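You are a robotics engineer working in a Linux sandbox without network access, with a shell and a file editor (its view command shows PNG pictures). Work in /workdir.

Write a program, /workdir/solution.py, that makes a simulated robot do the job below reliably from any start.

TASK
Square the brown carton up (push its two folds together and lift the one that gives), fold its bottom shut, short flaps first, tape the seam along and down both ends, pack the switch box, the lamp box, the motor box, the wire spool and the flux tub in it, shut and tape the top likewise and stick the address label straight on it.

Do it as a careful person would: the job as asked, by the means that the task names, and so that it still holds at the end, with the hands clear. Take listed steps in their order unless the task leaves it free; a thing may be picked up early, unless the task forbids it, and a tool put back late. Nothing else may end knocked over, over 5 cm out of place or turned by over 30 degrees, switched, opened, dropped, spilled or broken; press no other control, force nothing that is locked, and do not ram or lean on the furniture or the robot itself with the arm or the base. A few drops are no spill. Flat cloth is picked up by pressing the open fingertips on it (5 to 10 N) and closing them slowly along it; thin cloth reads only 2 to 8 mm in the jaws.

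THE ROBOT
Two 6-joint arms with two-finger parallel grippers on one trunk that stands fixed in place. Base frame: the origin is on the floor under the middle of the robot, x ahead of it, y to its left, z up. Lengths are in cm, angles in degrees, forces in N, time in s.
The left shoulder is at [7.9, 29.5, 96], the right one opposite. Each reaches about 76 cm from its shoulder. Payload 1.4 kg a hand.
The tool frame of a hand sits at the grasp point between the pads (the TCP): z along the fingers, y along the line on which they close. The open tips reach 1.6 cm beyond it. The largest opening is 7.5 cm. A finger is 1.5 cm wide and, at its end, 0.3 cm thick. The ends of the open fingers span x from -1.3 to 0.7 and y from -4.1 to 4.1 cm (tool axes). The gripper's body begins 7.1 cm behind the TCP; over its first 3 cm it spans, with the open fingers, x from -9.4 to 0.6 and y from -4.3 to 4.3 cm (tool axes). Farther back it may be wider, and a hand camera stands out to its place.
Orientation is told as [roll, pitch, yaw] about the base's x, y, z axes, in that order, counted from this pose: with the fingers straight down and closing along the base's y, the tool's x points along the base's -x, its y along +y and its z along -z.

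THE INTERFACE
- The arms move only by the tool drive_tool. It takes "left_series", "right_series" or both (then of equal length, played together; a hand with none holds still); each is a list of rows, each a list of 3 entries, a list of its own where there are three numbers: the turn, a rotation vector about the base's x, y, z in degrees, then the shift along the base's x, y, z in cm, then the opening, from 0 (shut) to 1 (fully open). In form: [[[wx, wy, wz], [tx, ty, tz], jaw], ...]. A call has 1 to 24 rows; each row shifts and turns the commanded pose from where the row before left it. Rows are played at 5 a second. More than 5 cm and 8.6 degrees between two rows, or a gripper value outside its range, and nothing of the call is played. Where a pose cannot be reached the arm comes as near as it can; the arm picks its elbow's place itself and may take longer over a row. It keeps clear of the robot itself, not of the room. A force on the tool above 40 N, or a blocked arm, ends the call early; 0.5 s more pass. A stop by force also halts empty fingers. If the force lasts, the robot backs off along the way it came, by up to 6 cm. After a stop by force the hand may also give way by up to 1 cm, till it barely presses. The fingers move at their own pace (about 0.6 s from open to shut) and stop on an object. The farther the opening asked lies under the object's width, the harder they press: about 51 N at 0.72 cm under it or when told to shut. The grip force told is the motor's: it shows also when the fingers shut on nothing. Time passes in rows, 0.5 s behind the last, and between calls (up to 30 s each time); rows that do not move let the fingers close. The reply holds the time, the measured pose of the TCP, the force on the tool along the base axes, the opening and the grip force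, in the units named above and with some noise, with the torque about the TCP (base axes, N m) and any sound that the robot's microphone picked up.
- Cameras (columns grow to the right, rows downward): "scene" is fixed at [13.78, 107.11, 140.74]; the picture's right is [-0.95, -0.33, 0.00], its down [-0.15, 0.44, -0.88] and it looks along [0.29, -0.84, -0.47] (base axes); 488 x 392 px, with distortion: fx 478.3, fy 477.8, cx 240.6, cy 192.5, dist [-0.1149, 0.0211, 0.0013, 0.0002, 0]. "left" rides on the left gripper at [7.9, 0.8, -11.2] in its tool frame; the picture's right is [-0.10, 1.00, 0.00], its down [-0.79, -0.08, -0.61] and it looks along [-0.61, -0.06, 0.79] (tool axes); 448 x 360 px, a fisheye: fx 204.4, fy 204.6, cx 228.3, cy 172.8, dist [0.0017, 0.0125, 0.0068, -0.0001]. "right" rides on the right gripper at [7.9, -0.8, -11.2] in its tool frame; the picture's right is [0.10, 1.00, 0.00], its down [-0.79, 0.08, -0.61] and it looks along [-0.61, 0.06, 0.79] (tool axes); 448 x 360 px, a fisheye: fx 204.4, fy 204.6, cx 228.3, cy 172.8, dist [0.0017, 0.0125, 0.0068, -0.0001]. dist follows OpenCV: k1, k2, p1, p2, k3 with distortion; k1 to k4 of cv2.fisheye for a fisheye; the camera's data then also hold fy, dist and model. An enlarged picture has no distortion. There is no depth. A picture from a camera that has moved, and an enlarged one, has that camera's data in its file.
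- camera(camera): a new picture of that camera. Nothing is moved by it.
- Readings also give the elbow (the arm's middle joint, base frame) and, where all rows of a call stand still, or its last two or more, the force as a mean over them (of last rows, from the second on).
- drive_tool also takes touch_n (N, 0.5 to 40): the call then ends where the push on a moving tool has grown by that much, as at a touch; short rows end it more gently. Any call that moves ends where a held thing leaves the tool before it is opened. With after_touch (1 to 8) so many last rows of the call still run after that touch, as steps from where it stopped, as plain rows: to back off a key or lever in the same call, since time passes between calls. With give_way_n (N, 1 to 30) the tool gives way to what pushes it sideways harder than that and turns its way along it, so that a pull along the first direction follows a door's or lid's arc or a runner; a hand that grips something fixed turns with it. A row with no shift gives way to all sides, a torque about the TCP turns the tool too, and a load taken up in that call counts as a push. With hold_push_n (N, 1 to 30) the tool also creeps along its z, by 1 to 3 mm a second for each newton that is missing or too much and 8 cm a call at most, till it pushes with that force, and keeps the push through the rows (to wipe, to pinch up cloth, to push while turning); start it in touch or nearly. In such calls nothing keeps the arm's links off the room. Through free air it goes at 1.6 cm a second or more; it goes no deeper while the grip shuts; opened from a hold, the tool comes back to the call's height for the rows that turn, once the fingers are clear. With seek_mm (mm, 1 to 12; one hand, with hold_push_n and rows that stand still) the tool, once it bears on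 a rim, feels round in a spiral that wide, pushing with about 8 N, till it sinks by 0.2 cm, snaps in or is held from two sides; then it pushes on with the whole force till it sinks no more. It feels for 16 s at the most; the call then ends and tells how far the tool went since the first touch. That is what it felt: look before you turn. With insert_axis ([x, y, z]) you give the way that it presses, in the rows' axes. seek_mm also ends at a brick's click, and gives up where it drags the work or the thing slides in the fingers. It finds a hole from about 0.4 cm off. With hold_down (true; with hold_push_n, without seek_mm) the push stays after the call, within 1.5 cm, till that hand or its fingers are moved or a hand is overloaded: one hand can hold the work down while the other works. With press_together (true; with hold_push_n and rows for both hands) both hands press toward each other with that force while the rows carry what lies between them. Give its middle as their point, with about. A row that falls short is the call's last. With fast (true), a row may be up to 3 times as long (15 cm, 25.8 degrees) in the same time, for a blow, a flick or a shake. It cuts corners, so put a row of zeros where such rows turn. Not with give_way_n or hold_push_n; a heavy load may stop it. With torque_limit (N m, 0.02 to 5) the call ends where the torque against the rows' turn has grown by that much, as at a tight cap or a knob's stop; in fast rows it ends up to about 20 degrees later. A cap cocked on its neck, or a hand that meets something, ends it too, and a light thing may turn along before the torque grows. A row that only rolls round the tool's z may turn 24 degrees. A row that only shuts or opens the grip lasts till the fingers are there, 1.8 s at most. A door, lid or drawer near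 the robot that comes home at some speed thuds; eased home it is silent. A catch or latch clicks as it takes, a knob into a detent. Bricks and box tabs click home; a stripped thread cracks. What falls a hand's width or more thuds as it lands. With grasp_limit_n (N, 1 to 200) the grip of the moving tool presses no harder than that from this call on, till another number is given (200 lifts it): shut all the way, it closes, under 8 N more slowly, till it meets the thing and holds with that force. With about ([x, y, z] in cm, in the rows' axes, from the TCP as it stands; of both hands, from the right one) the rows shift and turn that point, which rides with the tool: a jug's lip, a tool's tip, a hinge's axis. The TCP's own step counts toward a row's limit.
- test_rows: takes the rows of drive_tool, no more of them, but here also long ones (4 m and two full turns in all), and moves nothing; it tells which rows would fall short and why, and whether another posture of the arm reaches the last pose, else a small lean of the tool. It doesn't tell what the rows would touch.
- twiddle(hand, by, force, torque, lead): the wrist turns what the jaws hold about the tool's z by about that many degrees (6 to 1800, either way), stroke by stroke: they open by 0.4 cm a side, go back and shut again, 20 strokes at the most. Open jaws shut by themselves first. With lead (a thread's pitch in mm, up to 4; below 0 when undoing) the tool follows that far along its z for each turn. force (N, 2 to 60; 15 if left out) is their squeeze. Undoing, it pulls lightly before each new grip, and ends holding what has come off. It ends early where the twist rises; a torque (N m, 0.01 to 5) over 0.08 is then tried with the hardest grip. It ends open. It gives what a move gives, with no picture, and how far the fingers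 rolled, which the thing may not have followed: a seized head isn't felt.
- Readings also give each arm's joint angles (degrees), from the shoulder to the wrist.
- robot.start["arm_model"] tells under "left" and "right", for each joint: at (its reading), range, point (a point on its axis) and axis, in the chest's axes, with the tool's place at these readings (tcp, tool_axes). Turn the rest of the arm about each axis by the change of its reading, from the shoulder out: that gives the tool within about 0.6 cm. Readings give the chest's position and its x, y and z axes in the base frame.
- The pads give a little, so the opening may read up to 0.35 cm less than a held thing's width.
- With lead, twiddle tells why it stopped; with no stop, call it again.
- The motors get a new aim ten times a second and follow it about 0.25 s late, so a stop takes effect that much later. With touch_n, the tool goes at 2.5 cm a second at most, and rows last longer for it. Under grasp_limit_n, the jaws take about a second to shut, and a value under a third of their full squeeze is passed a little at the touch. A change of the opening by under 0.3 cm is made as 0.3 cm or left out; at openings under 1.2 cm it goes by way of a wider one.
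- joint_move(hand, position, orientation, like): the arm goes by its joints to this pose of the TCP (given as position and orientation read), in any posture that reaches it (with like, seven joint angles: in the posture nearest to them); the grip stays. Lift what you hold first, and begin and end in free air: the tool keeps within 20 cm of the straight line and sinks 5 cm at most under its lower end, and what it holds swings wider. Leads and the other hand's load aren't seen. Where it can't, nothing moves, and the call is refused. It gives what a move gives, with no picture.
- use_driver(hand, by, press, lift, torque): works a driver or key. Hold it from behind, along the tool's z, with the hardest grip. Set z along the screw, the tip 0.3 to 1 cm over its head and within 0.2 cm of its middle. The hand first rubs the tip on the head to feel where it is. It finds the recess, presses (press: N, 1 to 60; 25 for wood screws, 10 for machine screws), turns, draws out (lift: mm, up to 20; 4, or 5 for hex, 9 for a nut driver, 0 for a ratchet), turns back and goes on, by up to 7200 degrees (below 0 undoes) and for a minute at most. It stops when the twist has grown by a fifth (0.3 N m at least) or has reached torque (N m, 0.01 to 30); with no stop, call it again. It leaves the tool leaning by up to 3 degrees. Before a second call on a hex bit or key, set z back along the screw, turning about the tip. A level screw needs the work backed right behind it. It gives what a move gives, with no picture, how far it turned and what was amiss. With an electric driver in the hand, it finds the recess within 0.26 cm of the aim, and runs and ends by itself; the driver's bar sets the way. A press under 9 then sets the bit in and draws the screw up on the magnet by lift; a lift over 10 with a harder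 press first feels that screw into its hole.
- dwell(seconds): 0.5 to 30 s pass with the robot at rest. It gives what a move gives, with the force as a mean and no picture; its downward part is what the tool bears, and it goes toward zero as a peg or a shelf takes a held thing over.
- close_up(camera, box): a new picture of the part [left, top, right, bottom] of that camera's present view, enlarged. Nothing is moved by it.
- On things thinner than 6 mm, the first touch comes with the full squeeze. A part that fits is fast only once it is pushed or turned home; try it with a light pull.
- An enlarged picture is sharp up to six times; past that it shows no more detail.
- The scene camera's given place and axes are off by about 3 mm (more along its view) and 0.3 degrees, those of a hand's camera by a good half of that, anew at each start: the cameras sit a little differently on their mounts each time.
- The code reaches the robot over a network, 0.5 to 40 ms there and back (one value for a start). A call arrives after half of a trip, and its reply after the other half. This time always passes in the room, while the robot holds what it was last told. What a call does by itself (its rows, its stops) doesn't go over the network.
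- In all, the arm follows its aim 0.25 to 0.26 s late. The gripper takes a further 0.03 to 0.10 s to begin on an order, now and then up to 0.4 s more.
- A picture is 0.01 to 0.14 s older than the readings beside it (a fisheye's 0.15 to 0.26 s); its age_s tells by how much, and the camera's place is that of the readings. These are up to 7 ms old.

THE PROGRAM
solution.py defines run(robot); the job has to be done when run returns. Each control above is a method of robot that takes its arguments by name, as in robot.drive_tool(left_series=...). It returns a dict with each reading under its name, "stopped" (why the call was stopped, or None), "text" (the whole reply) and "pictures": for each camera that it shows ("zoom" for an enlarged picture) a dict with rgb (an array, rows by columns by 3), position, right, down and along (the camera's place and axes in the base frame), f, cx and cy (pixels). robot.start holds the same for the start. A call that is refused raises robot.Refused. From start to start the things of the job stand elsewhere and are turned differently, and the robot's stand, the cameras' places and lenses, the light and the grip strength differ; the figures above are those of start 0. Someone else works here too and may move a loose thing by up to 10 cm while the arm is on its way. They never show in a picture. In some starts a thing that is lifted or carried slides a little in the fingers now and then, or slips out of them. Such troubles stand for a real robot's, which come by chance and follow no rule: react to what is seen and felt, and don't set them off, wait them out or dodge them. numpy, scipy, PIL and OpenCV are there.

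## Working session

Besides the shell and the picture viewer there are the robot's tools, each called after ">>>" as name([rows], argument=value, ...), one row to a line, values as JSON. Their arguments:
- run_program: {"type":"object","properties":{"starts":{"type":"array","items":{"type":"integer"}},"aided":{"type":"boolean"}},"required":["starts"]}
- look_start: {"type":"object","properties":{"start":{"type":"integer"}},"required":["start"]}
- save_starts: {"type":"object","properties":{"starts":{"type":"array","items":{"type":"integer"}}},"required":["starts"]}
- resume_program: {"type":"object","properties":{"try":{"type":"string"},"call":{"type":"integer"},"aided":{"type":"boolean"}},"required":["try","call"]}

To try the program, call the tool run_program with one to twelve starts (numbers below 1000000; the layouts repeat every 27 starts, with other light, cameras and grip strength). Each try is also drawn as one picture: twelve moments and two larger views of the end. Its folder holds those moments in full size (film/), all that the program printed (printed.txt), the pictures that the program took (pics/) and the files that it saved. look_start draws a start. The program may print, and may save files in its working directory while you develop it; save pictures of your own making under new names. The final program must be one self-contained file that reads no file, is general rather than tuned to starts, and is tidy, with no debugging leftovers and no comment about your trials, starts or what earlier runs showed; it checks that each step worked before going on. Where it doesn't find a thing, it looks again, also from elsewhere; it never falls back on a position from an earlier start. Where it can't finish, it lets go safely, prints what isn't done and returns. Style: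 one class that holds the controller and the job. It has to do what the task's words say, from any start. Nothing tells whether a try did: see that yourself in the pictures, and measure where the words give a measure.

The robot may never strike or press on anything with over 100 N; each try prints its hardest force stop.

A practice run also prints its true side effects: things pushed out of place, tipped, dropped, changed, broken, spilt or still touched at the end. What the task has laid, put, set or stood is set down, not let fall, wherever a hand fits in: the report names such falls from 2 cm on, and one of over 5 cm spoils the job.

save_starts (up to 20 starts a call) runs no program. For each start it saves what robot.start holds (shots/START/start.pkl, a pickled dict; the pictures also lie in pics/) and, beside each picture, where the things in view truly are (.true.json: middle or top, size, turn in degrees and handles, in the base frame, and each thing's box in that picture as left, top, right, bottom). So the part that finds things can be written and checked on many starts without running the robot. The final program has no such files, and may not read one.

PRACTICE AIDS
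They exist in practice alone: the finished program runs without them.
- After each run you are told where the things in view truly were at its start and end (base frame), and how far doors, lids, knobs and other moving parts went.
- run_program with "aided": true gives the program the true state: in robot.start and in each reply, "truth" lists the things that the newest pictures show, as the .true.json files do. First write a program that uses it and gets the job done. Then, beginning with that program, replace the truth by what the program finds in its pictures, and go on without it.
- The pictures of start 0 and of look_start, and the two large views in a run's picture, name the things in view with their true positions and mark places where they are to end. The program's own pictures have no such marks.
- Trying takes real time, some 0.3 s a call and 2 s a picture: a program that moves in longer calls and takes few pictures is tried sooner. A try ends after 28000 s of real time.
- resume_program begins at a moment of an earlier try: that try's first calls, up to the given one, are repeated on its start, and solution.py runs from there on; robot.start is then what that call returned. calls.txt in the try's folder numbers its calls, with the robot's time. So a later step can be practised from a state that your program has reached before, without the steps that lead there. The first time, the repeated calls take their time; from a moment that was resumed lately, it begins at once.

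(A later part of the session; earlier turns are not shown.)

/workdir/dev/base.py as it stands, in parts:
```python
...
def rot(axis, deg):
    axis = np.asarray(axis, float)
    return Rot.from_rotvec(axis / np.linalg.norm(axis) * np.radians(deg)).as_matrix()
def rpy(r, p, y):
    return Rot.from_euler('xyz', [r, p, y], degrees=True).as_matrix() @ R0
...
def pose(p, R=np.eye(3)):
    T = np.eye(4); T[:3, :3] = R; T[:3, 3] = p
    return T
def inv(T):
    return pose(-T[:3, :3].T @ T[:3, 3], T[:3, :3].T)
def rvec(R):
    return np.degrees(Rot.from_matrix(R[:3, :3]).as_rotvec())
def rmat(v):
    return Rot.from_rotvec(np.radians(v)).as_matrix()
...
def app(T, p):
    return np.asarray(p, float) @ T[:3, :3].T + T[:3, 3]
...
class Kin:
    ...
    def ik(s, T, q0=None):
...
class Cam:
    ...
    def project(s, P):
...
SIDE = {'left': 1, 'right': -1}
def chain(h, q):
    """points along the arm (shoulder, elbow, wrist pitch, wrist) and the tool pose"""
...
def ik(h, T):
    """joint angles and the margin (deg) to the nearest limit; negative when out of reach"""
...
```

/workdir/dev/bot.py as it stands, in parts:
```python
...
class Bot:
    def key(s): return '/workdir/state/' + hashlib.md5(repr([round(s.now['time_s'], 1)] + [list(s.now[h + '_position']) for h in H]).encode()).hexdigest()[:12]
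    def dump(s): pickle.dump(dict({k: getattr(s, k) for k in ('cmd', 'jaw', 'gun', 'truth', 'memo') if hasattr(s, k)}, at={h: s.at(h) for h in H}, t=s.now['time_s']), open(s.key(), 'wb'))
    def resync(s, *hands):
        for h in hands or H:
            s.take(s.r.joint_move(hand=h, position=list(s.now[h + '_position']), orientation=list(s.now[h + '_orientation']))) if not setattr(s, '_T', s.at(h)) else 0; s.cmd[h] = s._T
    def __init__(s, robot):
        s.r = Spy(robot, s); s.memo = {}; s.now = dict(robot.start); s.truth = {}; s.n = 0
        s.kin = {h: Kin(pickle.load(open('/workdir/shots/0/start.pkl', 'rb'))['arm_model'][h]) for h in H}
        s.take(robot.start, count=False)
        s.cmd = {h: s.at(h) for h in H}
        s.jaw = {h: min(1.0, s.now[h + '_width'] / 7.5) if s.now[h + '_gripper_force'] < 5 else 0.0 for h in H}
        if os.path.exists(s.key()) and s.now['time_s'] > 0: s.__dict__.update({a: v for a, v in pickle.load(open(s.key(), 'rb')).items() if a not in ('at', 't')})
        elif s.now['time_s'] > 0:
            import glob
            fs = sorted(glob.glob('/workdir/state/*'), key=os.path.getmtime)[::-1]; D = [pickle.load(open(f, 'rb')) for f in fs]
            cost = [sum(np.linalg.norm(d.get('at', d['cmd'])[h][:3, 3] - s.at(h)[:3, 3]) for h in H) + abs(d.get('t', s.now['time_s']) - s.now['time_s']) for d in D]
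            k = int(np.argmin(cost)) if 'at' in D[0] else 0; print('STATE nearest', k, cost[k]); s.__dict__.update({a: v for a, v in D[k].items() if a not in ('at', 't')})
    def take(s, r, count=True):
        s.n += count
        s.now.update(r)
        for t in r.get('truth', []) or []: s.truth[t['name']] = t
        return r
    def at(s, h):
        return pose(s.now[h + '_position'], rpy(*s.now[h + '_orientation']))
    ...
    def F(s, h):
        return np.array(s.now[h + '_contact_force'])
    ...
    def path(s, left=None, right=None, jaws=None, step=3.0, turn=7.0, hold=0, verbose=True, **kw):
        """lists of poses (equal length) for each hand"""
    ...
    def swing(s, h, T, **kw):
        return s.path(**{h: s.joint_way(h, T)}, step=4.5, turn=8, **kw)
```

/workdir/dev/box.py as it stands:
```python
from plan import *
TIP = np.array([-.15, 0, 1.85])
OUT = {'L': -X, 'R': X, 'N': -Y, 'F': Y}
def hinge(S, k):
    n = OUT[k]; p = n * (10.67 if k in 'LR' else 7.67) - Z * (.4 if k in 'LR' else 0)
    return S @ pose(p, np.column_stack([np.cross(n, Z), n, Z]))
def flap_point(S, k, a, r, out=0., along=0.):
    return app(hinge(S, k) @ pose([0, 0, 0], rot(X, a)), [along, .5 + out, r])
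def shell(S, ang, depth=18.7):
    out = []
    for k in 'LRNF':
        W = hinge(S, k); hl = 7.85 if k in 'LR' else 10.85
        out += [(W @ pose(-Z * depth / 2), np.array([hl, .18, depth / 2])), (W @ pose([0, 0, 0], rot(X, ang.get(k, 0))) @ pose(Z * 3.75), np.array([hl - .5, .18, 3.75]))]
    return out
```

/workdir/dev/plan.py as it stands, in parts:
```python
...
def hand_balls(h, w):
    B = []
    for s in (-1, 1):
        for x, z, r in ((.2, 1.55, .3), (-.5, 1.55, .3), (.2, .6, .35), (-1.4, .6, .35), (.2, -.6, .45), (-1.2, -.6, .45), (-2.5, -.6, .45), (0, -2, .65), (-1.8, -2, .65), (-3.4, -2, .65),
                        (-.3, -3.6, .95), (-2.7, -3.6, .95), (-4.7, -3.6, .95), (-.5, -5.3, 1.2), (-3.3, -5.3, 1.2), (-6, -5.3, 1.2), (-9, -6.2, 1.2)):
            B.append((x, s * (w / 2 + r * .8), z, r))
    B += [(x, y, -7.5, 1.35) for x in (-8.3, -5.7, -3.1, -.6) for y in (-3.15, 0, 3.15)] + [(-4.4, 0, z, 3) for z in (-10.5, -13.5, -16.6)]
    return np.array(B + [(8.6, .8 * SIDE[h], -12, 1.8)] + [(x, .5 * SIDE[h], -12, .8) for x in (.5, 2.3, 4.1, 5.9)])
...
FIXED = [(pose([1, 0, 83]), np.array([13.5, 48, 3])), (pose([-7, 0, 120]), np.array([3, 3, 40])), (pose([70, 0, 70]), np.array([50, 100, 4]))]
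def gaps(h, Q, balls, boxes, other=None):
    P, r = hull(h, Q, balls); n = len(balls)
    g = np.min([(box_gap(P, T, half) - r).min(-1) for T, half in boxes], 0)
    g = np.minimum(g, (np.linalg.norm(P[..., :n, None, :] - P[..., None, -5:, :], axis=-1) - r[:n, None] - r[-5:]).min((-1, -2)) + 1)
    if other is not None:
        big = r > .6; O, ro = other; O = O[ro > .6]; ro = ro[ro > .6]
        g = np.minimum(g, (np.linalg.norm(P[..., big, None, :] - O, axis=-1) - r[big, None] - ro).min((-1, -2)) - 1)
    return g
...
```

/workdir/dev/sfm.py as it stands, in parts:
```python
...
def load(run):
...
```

View /workdir/m.png

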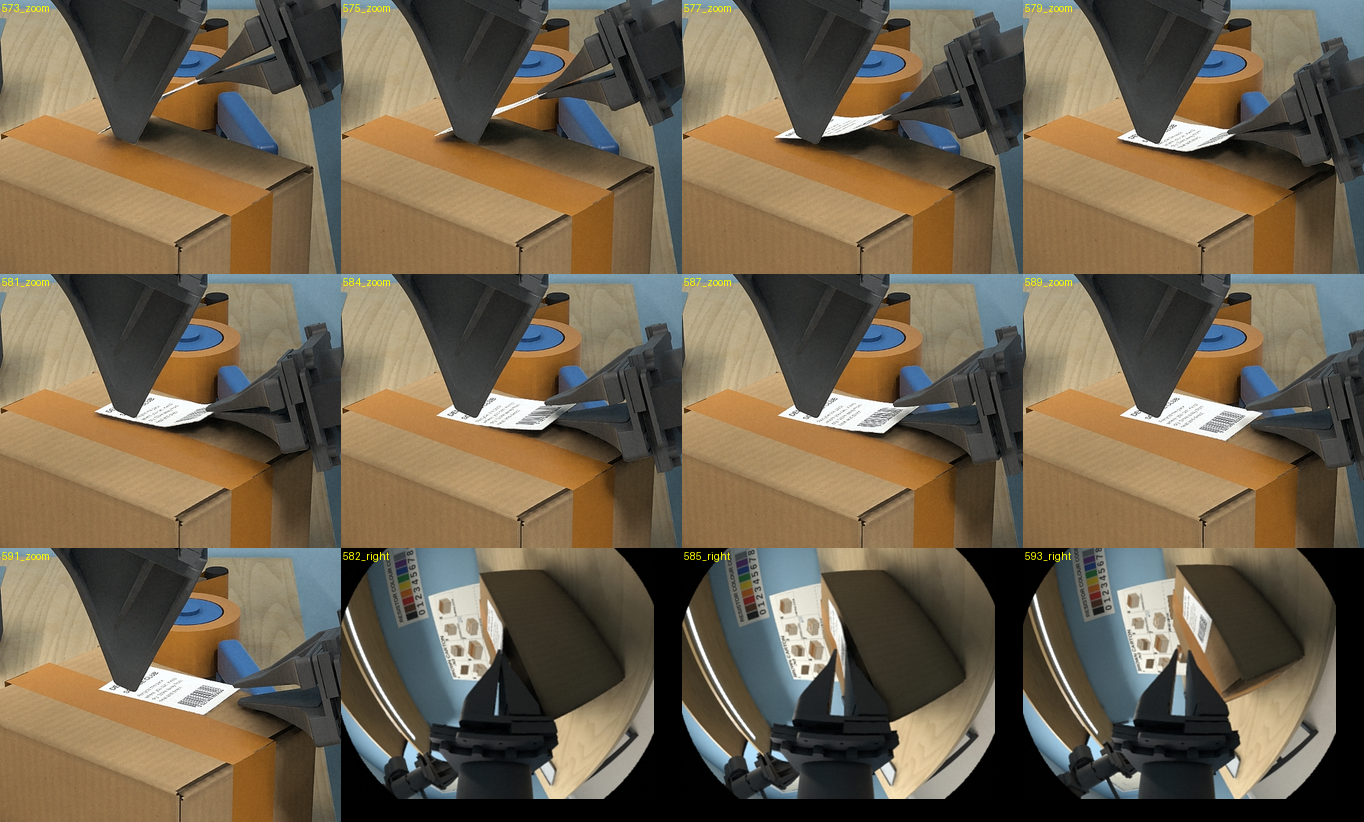

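```bash
cd /workdir; cat dev/sfm.py t2.py; cat runs/007_start1/solution.py; python3 - <<'E'
import sys,cv2,numpy as np
ims=[cv2.resize(cv2.imread('shots/%d/pics/000_scene.png'%n),(293,235),interpolation=cv2.INTER_AREA) for n in range(27)]
for n,i in enumerate(ims): cv2.putText(i,str(n),(3,14),0,.5,(0,255,255),1)
ims+= [ims[0]*0]*3
cv2.imwrite('m.png',np.vstack([np.hstack(ims[r*6:r*6+6]) for r in range(5)]))
E
```

```text
import sys; sys.path.insert(0,'/workdir/dev')
from bot import *
from scipy.optimize import least_squares
from scipy import sparse
def feats(c,mask):
    res=0.14;x0,x1,y0,y1=22,90,-60,62
    xs=np.arange(x1,x0,-res);ys=np.arange(y1,y0,-res)
    P=np.stack(np.broadcast_arrays(xs[:,None],ys[None,:],75.0),-1)
    uv=c.project(P).astype(np.float32)
    g=np.log(cv2.cvtColor(c.rgb,cv2.COLOR_RGB2GRAY).astype(np.float32)+8)
    o=cv2.remap(g,uv[...,0],uv[...,1],cv2.INTER_CUBIC,borderMode=cv2.BORDER_REPLICATE)
    m=cv2.remap(mask,uv[...,0],uv[...,1],cv2.INTER_NEAREST)
    m[np.linalg.norm(P-c.T[:3,3],axis=-1)>(60 if c.model=='fisheye' else 999)]=0
    hp=o-cv2.GaussianBlur(o,(0,0),12)
    im=np.clip(128+200*np.sign(hp)*np.abs(hp)**0.7,0,255).astype(np.uint8)
    sift=cv2.SIFT_create(1500,contrastThreshold=0.015,edgeThreshold=8)
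    k=sift.detect(im,cv2.erode(m,np.ones((9,9),np.uint8)))
    seen={}
    for p in k:
        p.angle=0
        if p.size<25: seen[(round(p.pt[0]),round(p.pt[1]))]=p
    k,d=sift.compute(im,list(seen.values()))
    if not k: return np.zeros((0,3)),np.zeros((0,3)),np.zeros((0,128),np.float32)
    pt=np.array([p.pt for p in k]); W=np.c_[x1-pt[:,1]*res,y1-pt[:,0]*res,np.full(len(pt),75.0)]
    b=app(inv(c.T),W); b/=np.linalg.norm(b,axis=1,keepdims=True)
    d=np.sqrt(d/d.sum(1,keepdims=True))
    return b,W,d
def load(run):
    log,sc,truth=pickle.load(open(run+'/cal.pkl','rb'))
    masks={}
    for h in H:
        st=np.array([cv2.cvtColor(l[4]['rgb'],cv2.COLOR_RGB2GRAY) for l in log if l[0]==h])
        m=(np.percentile(st,80,axis=0)>95).astype(np.uint8)*255
        masks[h]=cv2.erode(m,np.ones((7,7),np.uint8))
    cams=[Cam(l[4]) for l in log]+[Cam(sc)]
    F=[feats(c,masks[l[0]]) for c,l in zip(cams,log)]+[feats(cams[-1],np.full((392,488),255,np.uint8))]
    M=[]
    for i in range(len(F)):
        for j in range(i):
            if len(F[i][0])<5 or len(F[j][0])<5: continue
            D=2-2*F[i][2]@F[j][2].T
            D[np.linalg.norm(F[i][1][:,None]-F[j][1][None],axis=-1)>12]=2
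            a=D.argmin(1); s=np.sort(D,1)
            ok=(s[:,0]<0.6*s[:,1])&(s[:,0]<0.2)&(D.argmin(0)[a]==np.arange(len(a)))
            M+=[(i,k,j,a[k]) for k in np.nonzero(ok)[0]]
    return log,cams,F,np.array(M),truth,masks
if __name__=='__main__':
    for run in sys.argv[1:]:
        r=load(run); print([len(f[0]) for f in r[2]],len(r[3])); pickle.dump(r[2:],open(run+'/feat.pkl','wb'))
import sys; sys.path.insert(0,'/workdir/dev')
from sfm import *
def blob(c,p,z,rad,lo,hi):
    res=.08;o=c.ortho(p[0]-rad,p[0]+rad,p[1]-rad,p[1]+rad,z,res)
    g=o.min(2); 
    if (o.max(2)<12).mean()>.02: return None
    m=(g>.72*np.percentile(g,97)).astype(np.uint8)
    cs,_=cv2.findContours(m,cv2.RETR_EXTERNAL,cv2.CHAIN_APPROX_NONE)
    for k in cs:
        (u,v),(w,h),a=cv2.minAreaRect(k)
        if lo<w*h*res*res<hi: return np.array([rad-v*res,rad-u*res,w*res,h*res])
for run in ['runs/007_start1','runs/007_start12']:
    log,sc,truth=pickle.load(open(run+'/cal.pkl','rb')); F,M,_,masks=pickle.load(open(run+'/feat.pkl','rb'))
    cams=[Cam(l[4]) for l in log]+[Cam(sc)]
    bi=np.array([F[i][0][k] for i,k,j,l in M]); bj=np.array([F[j][0][l] for i,k,j,l in M])
    def geo(Ts,sel):
        Ts=np.array(Ts); I,J=M[sel,0],M[sel,2]
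        return np.einsum('nij,nj->ni',Ts[I,:3,:3],bi[sel]),np.einsum('nij,nj->ni',Ts[J,:3,:3],bj[sel]),Ts[I,:3,3],Ts[J,:3,3]
    def epi(Ts,sel=slice(None)):
        a,b,p,q=geo(Ts,sel); t=q-p
        na=np.cross(t,b); nb=np.cross(t,a)
        return np.degrees((a*na).sum(1)/np.sqrt((na**2).sum(1)+(nb**2).sum(1)))
    mount=[inv(l[2])@c.T for l,c in zip(log,cams)]
    Q=[ik(l[0],l[2])[0] for l in log]; TQ=[torques(l[0],q) for l,q in zip(log,Q)]
    DIR=[np.sign(Q[i]-Q[i-1]) if i%26 else np.zeros(6) for i in range(len(Q))]
    def model(x):
        Ts=[]
        for i,(l,m) in enumerate(zip(log,mount)):
            k=0 if l[0]=='left' else 6
            o=x[k:k+6]+x[12:18]*TQ[i]+x[18:24]*np.tanh(TQ[i]/.05)+x[24:30]*DIR[i]
            e=x[30+k:36+k]; g=x[48+k:54+k]; B=pose([6,30*SIDE[l[0]],90])
            Ts.append(B@pose(g[:3],rmat(g[3:]))@inv(B)@chain(l[0],Q[i]+o)[1]@m@pose(e[:3],rmat(e[3:])))
        return Ts+[cams[-1].T@pose(x[42:45],rmat(x[45:48]))]
    x=np.r_[pickle.load(open(run+'/T1.pkl','rb'))[0][:48],np.zeros(12)]
    sel=np.abs(epi(model(x)))<1
    def rob(e,s): return np.sign(e)*np.sqrt(np.log1p((e/s)**2))
    w=np.r_[[.5]*12,[1]*6,[3]*12,[6]*12,[5]*6,[2,2,2,2,2,100]*2]

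    def tri(Ts,sel=slice(None)):
        a,b,p,q=geo(Ts,sel); n=np.cross(a,b); s=(np.cross(q-p,b)*n).sum(1)/(n*n).sum(1)
        return p+a*s[:,None],np.linalg.norm(n,axis=1)
    Ts=model(x); obs=[]
    for name,z,rad,lo,hi in (('address label',81.5,9,44,58),('wire spool',77.2,5.5,17,25)):
        p=np.array(truth[name]['centre']); p[2]=z
        for i,l in enumerate(log):
            c=Cam(l[4],Ts[i])
            if np.linalg.norm(c.T[:3,3]-p)<48:
                r=blob(c,p,z,rad,lo,hi)
                if r is not None and np.abs(r[:2]).max()<2.5: obs.append((i,unit(app(inv(c.T),p+[r[0],r[1],0])),p))
    print([o[0] for o in obs])
    def anch(Ts): return np.degrees(np.concatenate([unit(app(inv(Ts[i]),p))-b for i,b,p in obs]))
    P,par=tri(model(x)); good=(np.abs(epi(model(x)))<.3)&(par>.3)
    tb=good&(np.abs(P[:,2]-74)<.8)&(P[:,0]>31)&(P[:,0]<34.5+4*(run[-2:]=='t1'))&(P[:,1]<28)|good&(np.abs(P[:,2]-74)<.8)&(P[:,0]>31)&(P[:,0]<50)&(P[:,1]<-28)
    w[48:]=[.5,.5,.5,1,1,100]*2
    def f(x):
        Ts=model(x); return np.r_[.2*rob(epi(Ts,sel),.15),.3*rob(tri(Ts,tb)[0][:,2]-74,.15),anch(Ts)*4,x*w]
    x=least_squares(f,x,max_nfev=25).x
    print(x.reshape(-1,6),np.percentile(np.abs(epi(model(x))),[25,50,75]),anch(model(x)))
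    pickle.dump((x,model(x)),open(run+'/T2.pkl','wb'))
import sys; sys.path.insert(0,'/workdir/dev')
from bot import *
def run(robot):
    b=Bot(robot); log=[]
    b.swing('left',pose([25,45,100],rpy(0,0,20)),verbose=False)
    rng=np.random.default_rng(1)
    for h in ('right','left'):
        sg=SIDE[h]; k=0
        while k<26:
            p=[rng.uniform(28,56),rng.uniform(-35,15) if h=='right' else rng.uniform(-5,48),rng.uniform(86,102)]
            T=pose(p,rpy(rng.uniform(-30,30),rng.uniform(-45,5),rng.uniform(-80,80)-sg*25))
            if ik(h,T)[1]<4: continue
            way=b.joint_way(h,T)
            if min(w[2,3] for w in way)<84: continue
            k+=1
            b.swing(h,T,hold=2,verbose=False)
            r=b.take(robot.camera(camera=h)); log.append((h,b.q(h),b.at(h),b.cmd[h],r['pictures'][h],b.F(h)))
        b.swing(h,pose([25,sg*45,100],rpy(0,0,20*sg)),verbose=False)
    r=b.take(robot.camera(camera='scene'))
    pickle.dump((log,r['pictures']['scene'],b.truth),open('cal.pkl','wb'))
```

View /workdir/m.png

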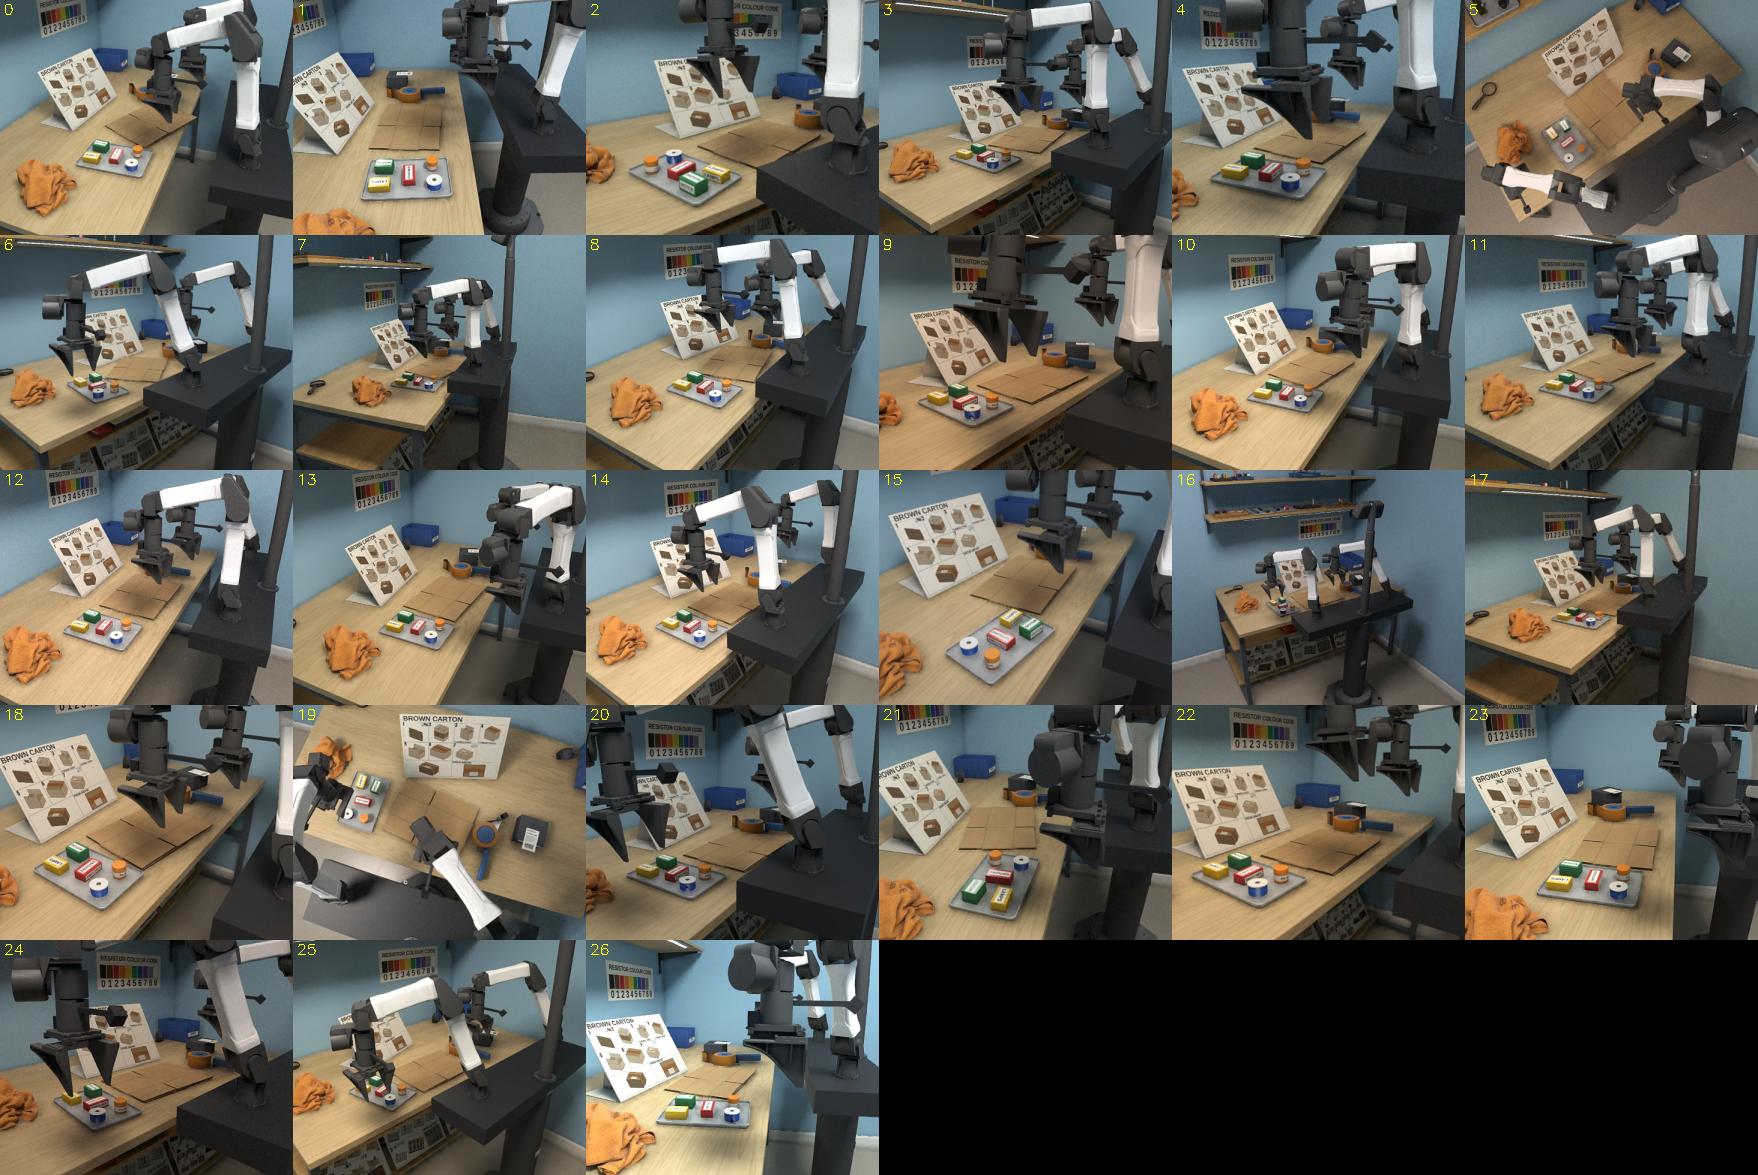

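```bash
cd /workdir; cat > t15.py <<'E'
import sys; sys.path.insert(0,'dev')
from plan import *
from box import TIP
import pickle
rng=np.random.default_rng(0)
d=pickle.load(open('shots/0/start.pkl','rb'))
MOUNT={}
for h in ('left','right'):
    c=Cam(d['pictures'][h]); MOUNT[h]=inv(pose(d[h+'_position'],rpy(*d[h+'_orientation'])))@c.T; print(h,MOUNT[h].round(4))
cam=Cam(d['pictures']['left'])
# landmarks: tray, carton, gun, label, board, some wood
P=np.vstack([np.c_[rng.uniform(38,58,25),rng.uniform(32,48,25),np.full(25,77)],np.c_[rng.uniform(36,62,10),rng.uniform(-10,25,10),np.full(10,74.5)],np.c_[rng.uniform(38,62,8),rng.uniform(-24,-12,8),np.full(8,78)],np.c_[rng.uniform(48,58,10),rng.uniform(-42,-34,10),np.full(10,81.5)],
  (lambda s:np.c_[72+12*s,rng.uniform(-12,25,25),76+22*s])(rng.random(25)),np.c_[rng.uniform(30,70,20),rng.uniform(-55,60,20),np.full(20,74)]]); wood=np.arange(len(P))>=len(P)-20
def model(h,q,x):
    B=pose([6,30*SIDE[h],90]); return B@pose(x[6:9],rmat(x[9:12]))@inv(B)@chain(h,q+x[:6])[1]
def obs(h,q):
    def f(x,dP=0):
        T=model(h,q,x)@MOUNT[h]@pose(x[12:15],rmat(x[15:18])); p=app(inv(T),P+dP); return np.degrees(p/np.linalg.norm(p,axis=1,keepdims=True)),T
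    b0,T=f(np.zeros(18)); cam.T=T; uv=cam.project(P)
    vis=(np.hypot(uv[:,0]-228,uv[:,1]-173)<205)&(uv[:,1]>5)&((uv[:,1]<150)|(np.abs(uv[:,0]-228)>40+(uv[:,1]-150)*.9))&(uv[:,1]<240)&(np.linalg.norm(P-T[:3,3],axis=1)<58)
    J=np.zeros((len(P),3,36+3*len(P))); k=18*(h=='right')
    for i in range(18): J[:,:,k+i]=(f(np.eye(18)[i]*.01)[0]-b0)/.01
    for a in range(3): J[np.arange(len(P)),:,36+3*np.arange(len(P))+a]=(f(np.zeros(18),np.eye(3)[a]*.01)[0]-b0)/.01
    J=J[vis].reshape(-1,J.shape[2]); 
    # common per-view pose noise
    N=J[:,k+12:k+18]*[.03,.03,.03,.08,.08,.08]; C=np.eye(len(J))*.25**2+N@N.T
    return J.T@np.linalg.solve(C,J),vis
prior=np.r_[np.tile(1/np.array([.5,.5,.5,3,3,3,.6,.6,.6,.5,.5,.01,.15,.15,.15,.2,.2,.2])**2,2),np.where(np.tile([0,0,1],len(P))*np.repeat(wood,3),1/.2**2,1e-3)]
W=[]
for h in ('left','right'):
    for p,o in (((43,0,77),(0,0,0)),((43,0,90),(-30*SIDE[h],-30,0)),((48,36*SIDE[h],77),(0,-15,0)),((40,15*SIDE[h],85),(30,-40,70*SIDE[h]))):
        q=ik(h,pose(p,rpy(*o)))[0]; k=18*(h=='right'); J=np.zeros((3,len(prior)))
        for i in range(12): J[:,k+i]=(model(h,q,np.eye(18)[i]*.01)[:3,3]-model(h,q,np.zeros(18))[:3,3])/.01
        j=np.argsort(np.linalg.norm(P[:,:2]-p[:2],axis=1))[:5]
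        for a in range(2): J[a,36+3*j+a]-=.2
        W.append(J)
W=np.vstack(W)
C=[]
board=(pose([78,5,87],rot(Y,28)),np.array([8,32,16])); low=(pose([50,0,78]),np.array([40,70,6]))
while len(C)<260:
    p=np.array([rng.integers(26,50),rng.integers(-8,52),rng.integers(89,108)]); o=np.array([rng.integers(-7,8),rng.integers(-10,2),rng.integers(-22,18)])*5
    q,m=ik('left',pose(p,rpy(*o)))
    if m<8 or gaps('left',q,hand_balls('left',0),FIXED+[board,low])<3.5: continue
    a,va=obs('left',q); 
    if va.sum()<12: continue
    b,vb=obs('right',q); C.append((q,p,o,a,b))
I=np.diag(prior); sel=[]
cost=lambda I: np.sqrt(np.trace(W@np.linalg.solve(I,W.T))/8)
for n in range(13):
    s=[cost(I+c[3]+c[4]) if i not in sel else 9 for i,c in enumerate(C)]; i=int(np.argmin(s)); sel.append(i); I=I+C[i][3]+C[i][4]; print(n,round(s[i],3),C[i][0].round(0),C[i][1],C[i][2],flush=True)
print(np.sqrt(np.diag(np.linalg.inv(I)))[:18])
pickle.dump([C[i][0] for i in sel],open('views.pkl','wb'))
E
time python3 t15.py
```

```text
left [[ -0.1   -0.79  -0.61   7.89]
 [  1.    -0.08  -0.06   0.65]
 [  0.    -0.61   0.79 -11.28]
 [  0.     0.     0.     1.  ]]
right [[  0.1   -0.79  -0.61   7.96]
 [  1.     0.08   0.06  -0.79]
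 [  0.    -0.61   0.79 -11.18]
 [  0.     0.     0.     1.  ]]
0 3.463 [ 43.  -1. 133.   4.  99.  54.] [34  3 91] [-35 -30  25]
1 0.409 [-21.  24.  91.  69.  53. -77.] [41 36 92] [-15 -35 -50]
2 0.248 [20. 39. 65. 78. 83. 25.] [41 13 93] [-5  5  5]
3 0.194 [ 59.  38.  74.  52. 122. -19.] [38 -3 92] [ 35  -5 -75]
4 0.166 [-29. -51. 151.  25.  83. -35.] [27 42 97] [ 35 -45 -25]
5 0.15 [ 44.  29.  94.  17. 131.  68.] [49  0 92] [-35 -45  55]
6 0.14 [-30.  43.  68.  69.  55.   0.] [46 42 91] [-35   0  30]
7 0.132 [ 24.  35.  81.  69.  34. -73.] [37  4 92] [-30 -50 -80]
8 0.127 [-34. -11. 139.  24.  47. -52.] [34 38 91] [  0 -50 -30]
9 0.122 [ 17.  28.  88.  64. 115.  13.] [41 26 91] [25 -5 -5]
10 0.118 [34. 48. 55. 53. 84. 22.] [48 -2 91] [-15 -20 -10]
11 0.114 [ -11.   26.   79.   75.   90. -101.] [44 42 95] [  0   0 -90]
12 0.111 [  2.  15. 112.  61. 135.  74.] [34 38 90] [ 25 -40  60]
[0.33 0.15 0.21 0.23 0.05 0.2  0.45 0.42 0.21 0.11 0.21 0.01 0.05 0.05 0.03 0.07 0.12 0.16]
real	0m9.257s
user	0m11.015s
sys	0m1.238s
```

```bash
cd /workdir; cat > t16.py <<'E'
import sys; sys.path.insert(0,'dev')
from plan import *
import pickle, itertools
V=pickle.load(open('views.pkl','rb'))
for p,o in (([40,40,102],(0,-12,0)),([42,8,103],(-10,-25,-25))):
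    q,m=ik('left',pose(p,rpy(*o))); print(q,m); V.append(q)
home=ik('left',pose([24,50,99],rpy(0,-10,30))); print(home); V=[home[0]]+V
board=(pose([78,5,87],rot(Y,28)),np.array([8,32,16])); low=(pose([50,0,78]),np.array([40,70,6]))
V=np.round(V); n=len(V); D=np.zeros((n,n))
for i in range(n):
    for j in range(n):
        g=gaps('left',V[i]+(V[j]-V[i])*np.linspace(0,1,20)[:,None],hand_balls('left',0),FIXED+[board,low]).min()
        D[i,j]=np.linalg.norm(rvec(chain('left',V[i])[1][:3,:3]@chain('left',V[j])[1][:3,:3].T))/8+np.abs(V[i]-V[j])[0]/20+(g<2)*100
rng=np.random.default_rng(0); best=None
for t in range(30):
    o=[0]+list(rng.permutation(n-1)+1)+[0]; L=lambda o: sum(D[a,b] for a,b in zip(o,o[1:])); imp=True
    while imp:
        imp=False
        for i in range(1,n):
            for j in range(i+1,n+1):
                p=o[:i]+o[i:j][::-1]+o[j:]
                if L(p)<L(o)-1e-9: o=p; imp=True
    if best is None or L(o)<L(best): best=o
print(L(best)); print(V[best].astype(int).tolist()); pickle.dump(V[best],open('views2.pkl','wb'))
E
python3 t16.py; cat > solution.py <<'E'
import sys; sys.path.insert(0,'/workdir/dev')
from bot import *
def run(robot):
    b=Bot(robot); b.dump=lambda:0; log=[]; V=pickle.load(open('/workdir/views2.pkl','rb'))
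    b.jaw={'left':0,'right':0}
    for h in H: b.swing(h,chain(h,V[0])[1],verbose=False)
    for h in H:
        for q in V[1:-1]:
            b.swing(h,chain(h,q)[1],hold=2,verbose=False)
            r=b.take(robot.camera(camera=h)); log.append((h,b.q(h),b.at(h),b.cmd[h],r['pictures'][h],b.F(h)))
        b.swing(h,chain(h,V[0])[1],verbose=False)
    r=b.take(robot.camera(camera='scene'))
    pickle.dump((log,r['pictures']['scene'],b.truth),open('cal.pkl','wb'))
E
```

```text
[-16.01  17.91  73.69  76.86  86.71 -15.68] 11.1418416196815
[27.7  20.59 70.15 63.85 81.15  2.48] 24.153821524024195
(array([-47.11,  -0.31, 101.7 ,  69.04,  87.07, -16.86]), np.float64(18.955064093414805))
102.38998898535512
[[-47, 0, 102, 69, 87, -17], [2, 15, 112, 61, 135, 74], [44, 29, 94, 17, 131, 68], [43, -1, 133, 4, 99, 54], [34, 48, 55, 53, 84, 22], [28, 21, 70, 64, 81, 2], [59, 38, 74, 52, 122, -19], [-11, 26, 79, 75, 90, -101], [24, 35, 81, 69, 34, -73], [-21, 24, 91, 69, 53, -77], [-34, -11, 139, 24, 47, -52], [-29, -51, 151, 25, 83, -35], [17, 28, 88, 64, 115, 13], [20, 39, 65, 78, 83, 25], [-16, 18, 74, 77, 87, -16], [-30, 43, 68, 69, 55, 0], [-47, 0, 102, 69, 87, -17]]
```

>>> run_program(starts=[0,2,5,6,7,8,9,13,14,21,23,25], aided=true)

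```text
start 0: the program ran to its end; ended at 125 s after 67 calls; force stops 0; side effects: none; picture: runs/076_start0/film.png
truly, at the start (base frame, cm): brown carton middle [52.1, 1.3, 74.2], turned -116.0 degrees; switch box middle [52.9, 26.2, 75.6], turned -85.0 degrees; brown carton inside top [47.6, 3.5, 81.8], turned -116.0 degrees; lamp box middle [61.2, 30.3, 75.7], turned 4.0 degrees; motor box middle [61.0, 22.7, 76.1], turned -1.0 degrees; wire spool middle [45.2, 29.8, 75.8], turned 92.0 degrees; flux tub middle [45.8, 21.8, 76.3], turned -88.0 degrees; address label middle [52.0, -51.2, 81.5], turned -97.0 degrees; brown carton back bottom flap middle [37.0, -8.0, 75.1], turned to 0.0 degrees (shut 90.0, open 0.0); brown carton right bottom flap middle [36.0, -10.9, 74.4], turned to -0.0 degrees (shut 90.0, open 0.0); brown carton left bottom flap middle [45.4, 8.0, 74.8], turned to 0.0 degrees (shut 90.0, open 0.0); brown carton front bottom flap middle [43.7, 5.4, 74.2], turned to 0.0 degrees (shut 90.0, open 0.0); order tray middle [53.4, 26.2, 74.6], turned -88.0 degrees; brown carton back wall middle [45.4, -12.2, 75.1], turned to 178.0 degrees (shut 90.0, open 0.0); brown carton left wall middle [53.4, 4.0, 74.8], turned to 2.0 degrees (shut 90.0, open 0.0); brown carton back top flap middle [53.8, -16.3, 75.1], turned to 0.0 degrees (shut 90.0, open 0.0)
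truly, at the end (base frame, cm): brown carton middle [52.1, 1.3, 74.2], turned -116.0 degrees; switch box middle [52.9, 26.2, 75.6], turned -85.0 degrees; brown carton inside top [47.6, 3.5, 81.8], turned -116.0 degrees; lamp box middle [61.2, 30.3, 75.7], turned 4.0 degrees; motor box middle [61.0, 22.7, 76.1], turned -1.0 degrees; wire spool middle [45.2, 29.8, 75.8], turned 92.0 degrees; flux tub middle [45.8, 21.8, 76.3], turned -88.0 degrees; address label middle [52.0, -51.2, 81.5], turned -97.0 degrees; label feeder middle [55.8, -51.7, 77.7], turned -97.0 degrees; blue tape gun middle [56.3, -31.9, 76.9], turned 5.0 degrees; order tray middle [53.4, 26.2, 74.6], turned -88.0 degrees
truly, parts that move: brown carton back bottom flap turns from 90 (shut) to 0 (open) degrees: 0 at the start, 0 to 0 on the way, 0 at the end; brown carton right bottom flap turns from 90 (shut) to 0 (open) degrees: -0 at the start, -0 to -0 on the way, -0 at the end; brown carton left bottom flap turns from 90 (shut) to 0 (open) degrees: 0 at the start, 0 to 0 on the way, 0 at the end; brown carton front bottom flap turns from 90 (shut) to 0 (open) degrees: 0 at the start, 0 to 0 on the way, 0 at the end; brown carton back wall turns from 90 (shut) to 0 (open) degrees: 178 at the start, 178 to 178 on the way, 178 at the end; brown carton left wall turns from 90 (shut) to 0 (open) degrees: 2 at the start, 2 to 2 on the way, 2 at the end; brown carton back top flap turns from 90 (shut) to 0 (open) degrees: 0 at the start, 0 to 0 on the way, 0 at the end; brown carton front top flap turns from 90 (shut) to 0 (open) degrees: 0 at the start, 0 to 0 on the way, 0 at the end

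start 2: the program ran to its end; ended at 126 s after 68 calls; force stops 0; side effects: none; picture: runs/076_start2/film.png
truly, at the start (base frame, cm): brown carton middle [46.4, 21.2, 74.2], turned -77.0 degrees; switch box middle [41.8, 46.7, 75.6], turned 110.0 degrees; brown carton inside top [41.6, 20.1, 81.8], turned -77.0 degrees; lamp box middle [34.8, 40.6, 75.7], turned -161.0 degrees; motor box middle [33.0, 48.0, 76.1], turned -166.0 degrees; wire spool middle [50.1, 45.1, 75.8], turned -73.0 degrees; flux tub middle [47.6, 52.7, 76.3], turned 107.0 degrees; address label middle [49.0, -30.8, 81.5], turned -85.0 degrees; brown carton back bottom flap middle [40.6, 4.5, 75.1], turned to 0.0 degrees (shut 90.0, open 0.0); brown carton right bottom flap middle [41.6, 1.6, 74.4], turned to -0.0 degrees (shut 90.0, open 0.0); brown carton front bottom flap middle [37.3, 19.1, 74.2], turned to 0.0 degrees (shut 90.0, open 0.0); brown carton left bottom flap middle [37.0, 22.1, 74.8], turned to 0.0 degrees (shut 90.0, open 0.0); order tray middle [41.3, 46.6, 74.6], turned 107.0 degrees; brown carton back wall middle [49.7, 6.6, 75.1], turned to 178.0 degrees (shut 90.0, open 0.0); brown carton left wall middle [45.8, 24.1, 74.8], turned to 2.0 degrees (shut 90.0, open 0.0); blue tape gun middle [47.9, -14.2, 76.9], turned 0.0 degrees
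truly, at the end (base frame, cm): brown carton middle [46.4, 21.2, 74.2], turned -77.0 degrees; switch box middle [41.8, 46.7, 75.6], turned 110.0 degrees; brown carton inside top [41.6, 20.1, 81.8], turned -77.0 degrees; lamp box middle [34.8, 40.6, 75.7], turned -161.0 degrees; motor box middle [33.0, 48.0, 76.1], turned -166.0 degrees; wire spool middle [50.1, 45.1, 75.8], turned -73.0 degrees; flux tub middle [47.6, 52.7, 76.3], turned 107.0 degrees; address label middle [49.0, -30.8, 81.5], turned -85.0 degrees; order tray middle [41.3, 46.6, 74.6], turned 107.0 degrees; brown carton left bottom flap middle [37.0, 22.1, 74.8], turned to 0.0 degrees (shut 90.0, open 0.0); brown carton left wall middle [45.8, 24.1, 74.8], turned to 2.0 degrees (shut 90.0, open 0.0); brown carton front bottom flap middle [37.3, 19.1, 74.2], turned to 0.0 degrees (shut 90.0, open 0.0); label feeder middle [52.7, -30.4, 77.7], turned -85.0 degrees; brown carton left top flap middle [54.5, 26.1, 74.8], turned to 0.0 degrees (shut 90.0, open 0.0)
truly, parts that move: brown carton back bottom flap turns from 90 (shut) to 0 (open) degrees: 0 at the start, 0 to 0 on the way, 0 at the end; brown carton right bottom flap turns from 90 (shut) to 0 (open) degrees: -0 at the start, -0 to -0 on the way, -0 at the end; brown carton front bottom flap turns from 90 (shut) to 0 (open) degrees: 0 at the start, 0 to 0 on the way, 0 at the end; brown carton left bottom flap turns from 90 (shut) to 0 (open) degrees: 0 at the start, 0 to 0 on the way, 0 at the end; brown carton back wall turns from 90 (shut) to 0 (open) degrees: 178 at the start, 178 to 178 on the way, 178 at the end; brown carton left wall turns from 90 (shut) to 0 (open) degrees: 2 at the start, 2 to 2 on the way, 2 at the end; brown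 carton left top flap turns from 90 (shut) to 0 (open) degrees: 0 at the start, 0 to 0 on the way, 0 at the end; brown carton front top flap turns from 90 (shut) to 0 (open) degrees: 0 at the start, 0 to 0 on the way, 0 at the end

start 5: the program ran to its end; ended at 123 s after 67 calls; force stops 0; side effects: none; picture: runs/076_start5/film.png
truly, at the start (base frame, cm): brown carton middle [40.9, 3.3, 74.2], turned 8.0 degrees; switch box middle [43.6, 30.4, 75.6], turned -84.0 degrees; brown carton inside top [41.5, -1.6, 81.8], turned 8.0 degrees; lamp box middle [51.9, 34.6, 75.7], turned 5.0 degrees; motor box middle [51.7, 27.0, 76.1], turned 0.0 degrees; wire spool middle [35.9, 34.1, 75.8], turned 93.0 degrees; flux tub middle [36.5, 26.1, 76.3], turned -87.0 degrees; address label middle [49.4, -48.6, 81.5], turned -75.0 degrees; brown carton left bottom flap middle [39.1, -6.0, 74.8], turned to 0.0 degrees (shut 90.0, open 0.0); brown carton left wall middle [37.9, 2.9, 74.8], turned to 2.0 degrees (shut 90.0, open 0.0); brown carton front bottom flap middle [42.1, -6.0, 74.2], turned to 0.0 degrees (shut 90.0, open 0.0); brown carton left top flap middle [36.7, 11.8, 74.8], turned to 0.0 degrees (shut 90.0, open 0.0); brown carton front top flap middle [39.6, 12.6, 74.2], turned to 0.0 degrees (shut 90.0, open 0.0); orange t-shirt middle [58.9, 54.7, 77.1], its own corners (two of the hem, then the upper outer ends) [[62.1, 55.8, 74.9], [59.5, 56.5, 74.1], [53.1, 63.3, 74.1], [61.6, 44.7, 74.2]], the middle of its top edge [54.5, 53.0, 74.2], 21% lying open; brown carton back bottom flap middle [57.0, -3.9, 75.1], turned to 0.0 degrees (shut 90.0, open 0.0); brown carton back wall middle [55.7, 5.4, 75.1], turned to 178.0 degrees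 (shut 90.0, open 0.0)
truly, at the end (base frame, cm): brown carton middle [40.9, 3.3, 74.2], turned 8.0 degrees; switch box middle [43.6, 30.4, 75.6], turned -84.0 degrees; brown carton inside top [41.5, -1.6, 81.8], turned 8.0 degrees; lamp box middle [51.9, 34.6, 75.7], turned 5.0 degrees; motor box middle [51.7, 27.0, 76.1], turned 0.0 degrees; wire spool middle [35.9, 34.1, 75.8], turned 93.0 degrees; flux tub middle [36.5, 26.1, 76.3], turned -87.0 degrees; address label middle [49.4, -48.6, 81.5], turned -75.0 degrees; label feeder middle [53.1, -47.6, 77.7], turned -75.0 degrees; order tray middle [44.1, 30.4, 74.6], turned -87.0 degrees; blue tape gun middle [47.6, -32.1, 76.9], turned 0.0 degrees; orange t-shirt middle [58.9, 54.7, 77.1], its own corners (two of the hem, then the upper outer ends) [[62.1, 55.8, 74.9], [59.5, 56.5, 74.1], [53.1, 63.3, 74.1], [61.6, 44.7, 74.2]], the middle of its top edge [54.5, 53.0, 74.2], 21% lying open
truly, parts that move: brown carton left bottom flap turns from 90 (shut) to 0 (open) degrees: 0 at the start, 0 to 0 on the way, 0 at the end; brown carton left wall turns from 90 (shut) to 0 (open) degrees: 2 at the start, 2 to 2 on the way, 2 at the end; brown carton front bottom flap turns from 90 (shut) to 0 (open) degrees: 0 at the start, 0 to 0 on the way, 0 at the end; brown carton left top flap turns from 90 (shut) to 0 (open) degrees: 0 at the start, 0 to 0 on the way, 0 at the end; brown carton front top flap turns from 90 (shut) to 0 (open) degrees: 0 at the start, 0 to 0 on the way, 0 at the end; brown carton back bottom flap turns from 90 (shut) to 0 (open) degrees: 0 at the start, 0 to 0 on the way, 0 at the end; brown carton back wall turns from 90 (shut) to 0 (open) degrees: 178 at the start, 178 to 178 on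 the way, 178 at the end; brown carton back top flap turns from 90 (shut) to 0 (open) degrees: 0 at the start, 0 to 0 on the way, 0 at the end

start 6: the program ran to its end; ended at 123 s after 67 calls; force stops 0; side effects: none; picture: runs/076_start6/film.png
truly, at the start (base frame, cm): brown carton middle [50.3, 11.3, 74.2], turned -59.0 degrees; switch box middle [48.7, 37.1, 75.6], turned -95.0 degrees; brown carton inside top [46.0, 8.8, 81.8], turned -59.0 degrees; lamp box middle [57.7, 39.6, 75.7], turned -6.0 degrees; motor box middle [56.0, 32.1, 76.1], turned -11.0 degrees; wire spool middle [41.9, 42.1, 75.8], turned 82.0 degrees; flux tub middle [40.9, 34.2, 76.3], turned -98.0 degrees; address label middle [47.1, -41.5, 81.5], turned -119.0 degrees; brown carton left bottom flap middle [41.0, 9.4, 74.8], turned to 0.0 degrees (shut 90.0, open 0.0); brown carton front bottom flap middle [42.2, 6.6, 74.2], turned to 0.0 degrees (shut 90.0, open 0.0); brown carton back bottom flap middle [49.8, -6.4, 75.1], turned to 0.0 degrees (shut 90.0, open 0.0); brown carton left wall middle [48.8, 13.9, 74.8], turned to 2.0 degrees (shut 90.0, open 0.0); brown carton back wall middle [57.9, -1.6, 75.1], turned to 178.0 degrees (shut 90.0, open 0.0); order tray middle [49.2, 37.0, 74.6], turned -98.0 degrees; brown carton left top flap middle [56.5, 18.5, 74.8], turned to 0.0 degrees (shut 90.0, open 0.0); blue tape gun middle [52.1, -26.4, 76.9], turned 1.0 degrees
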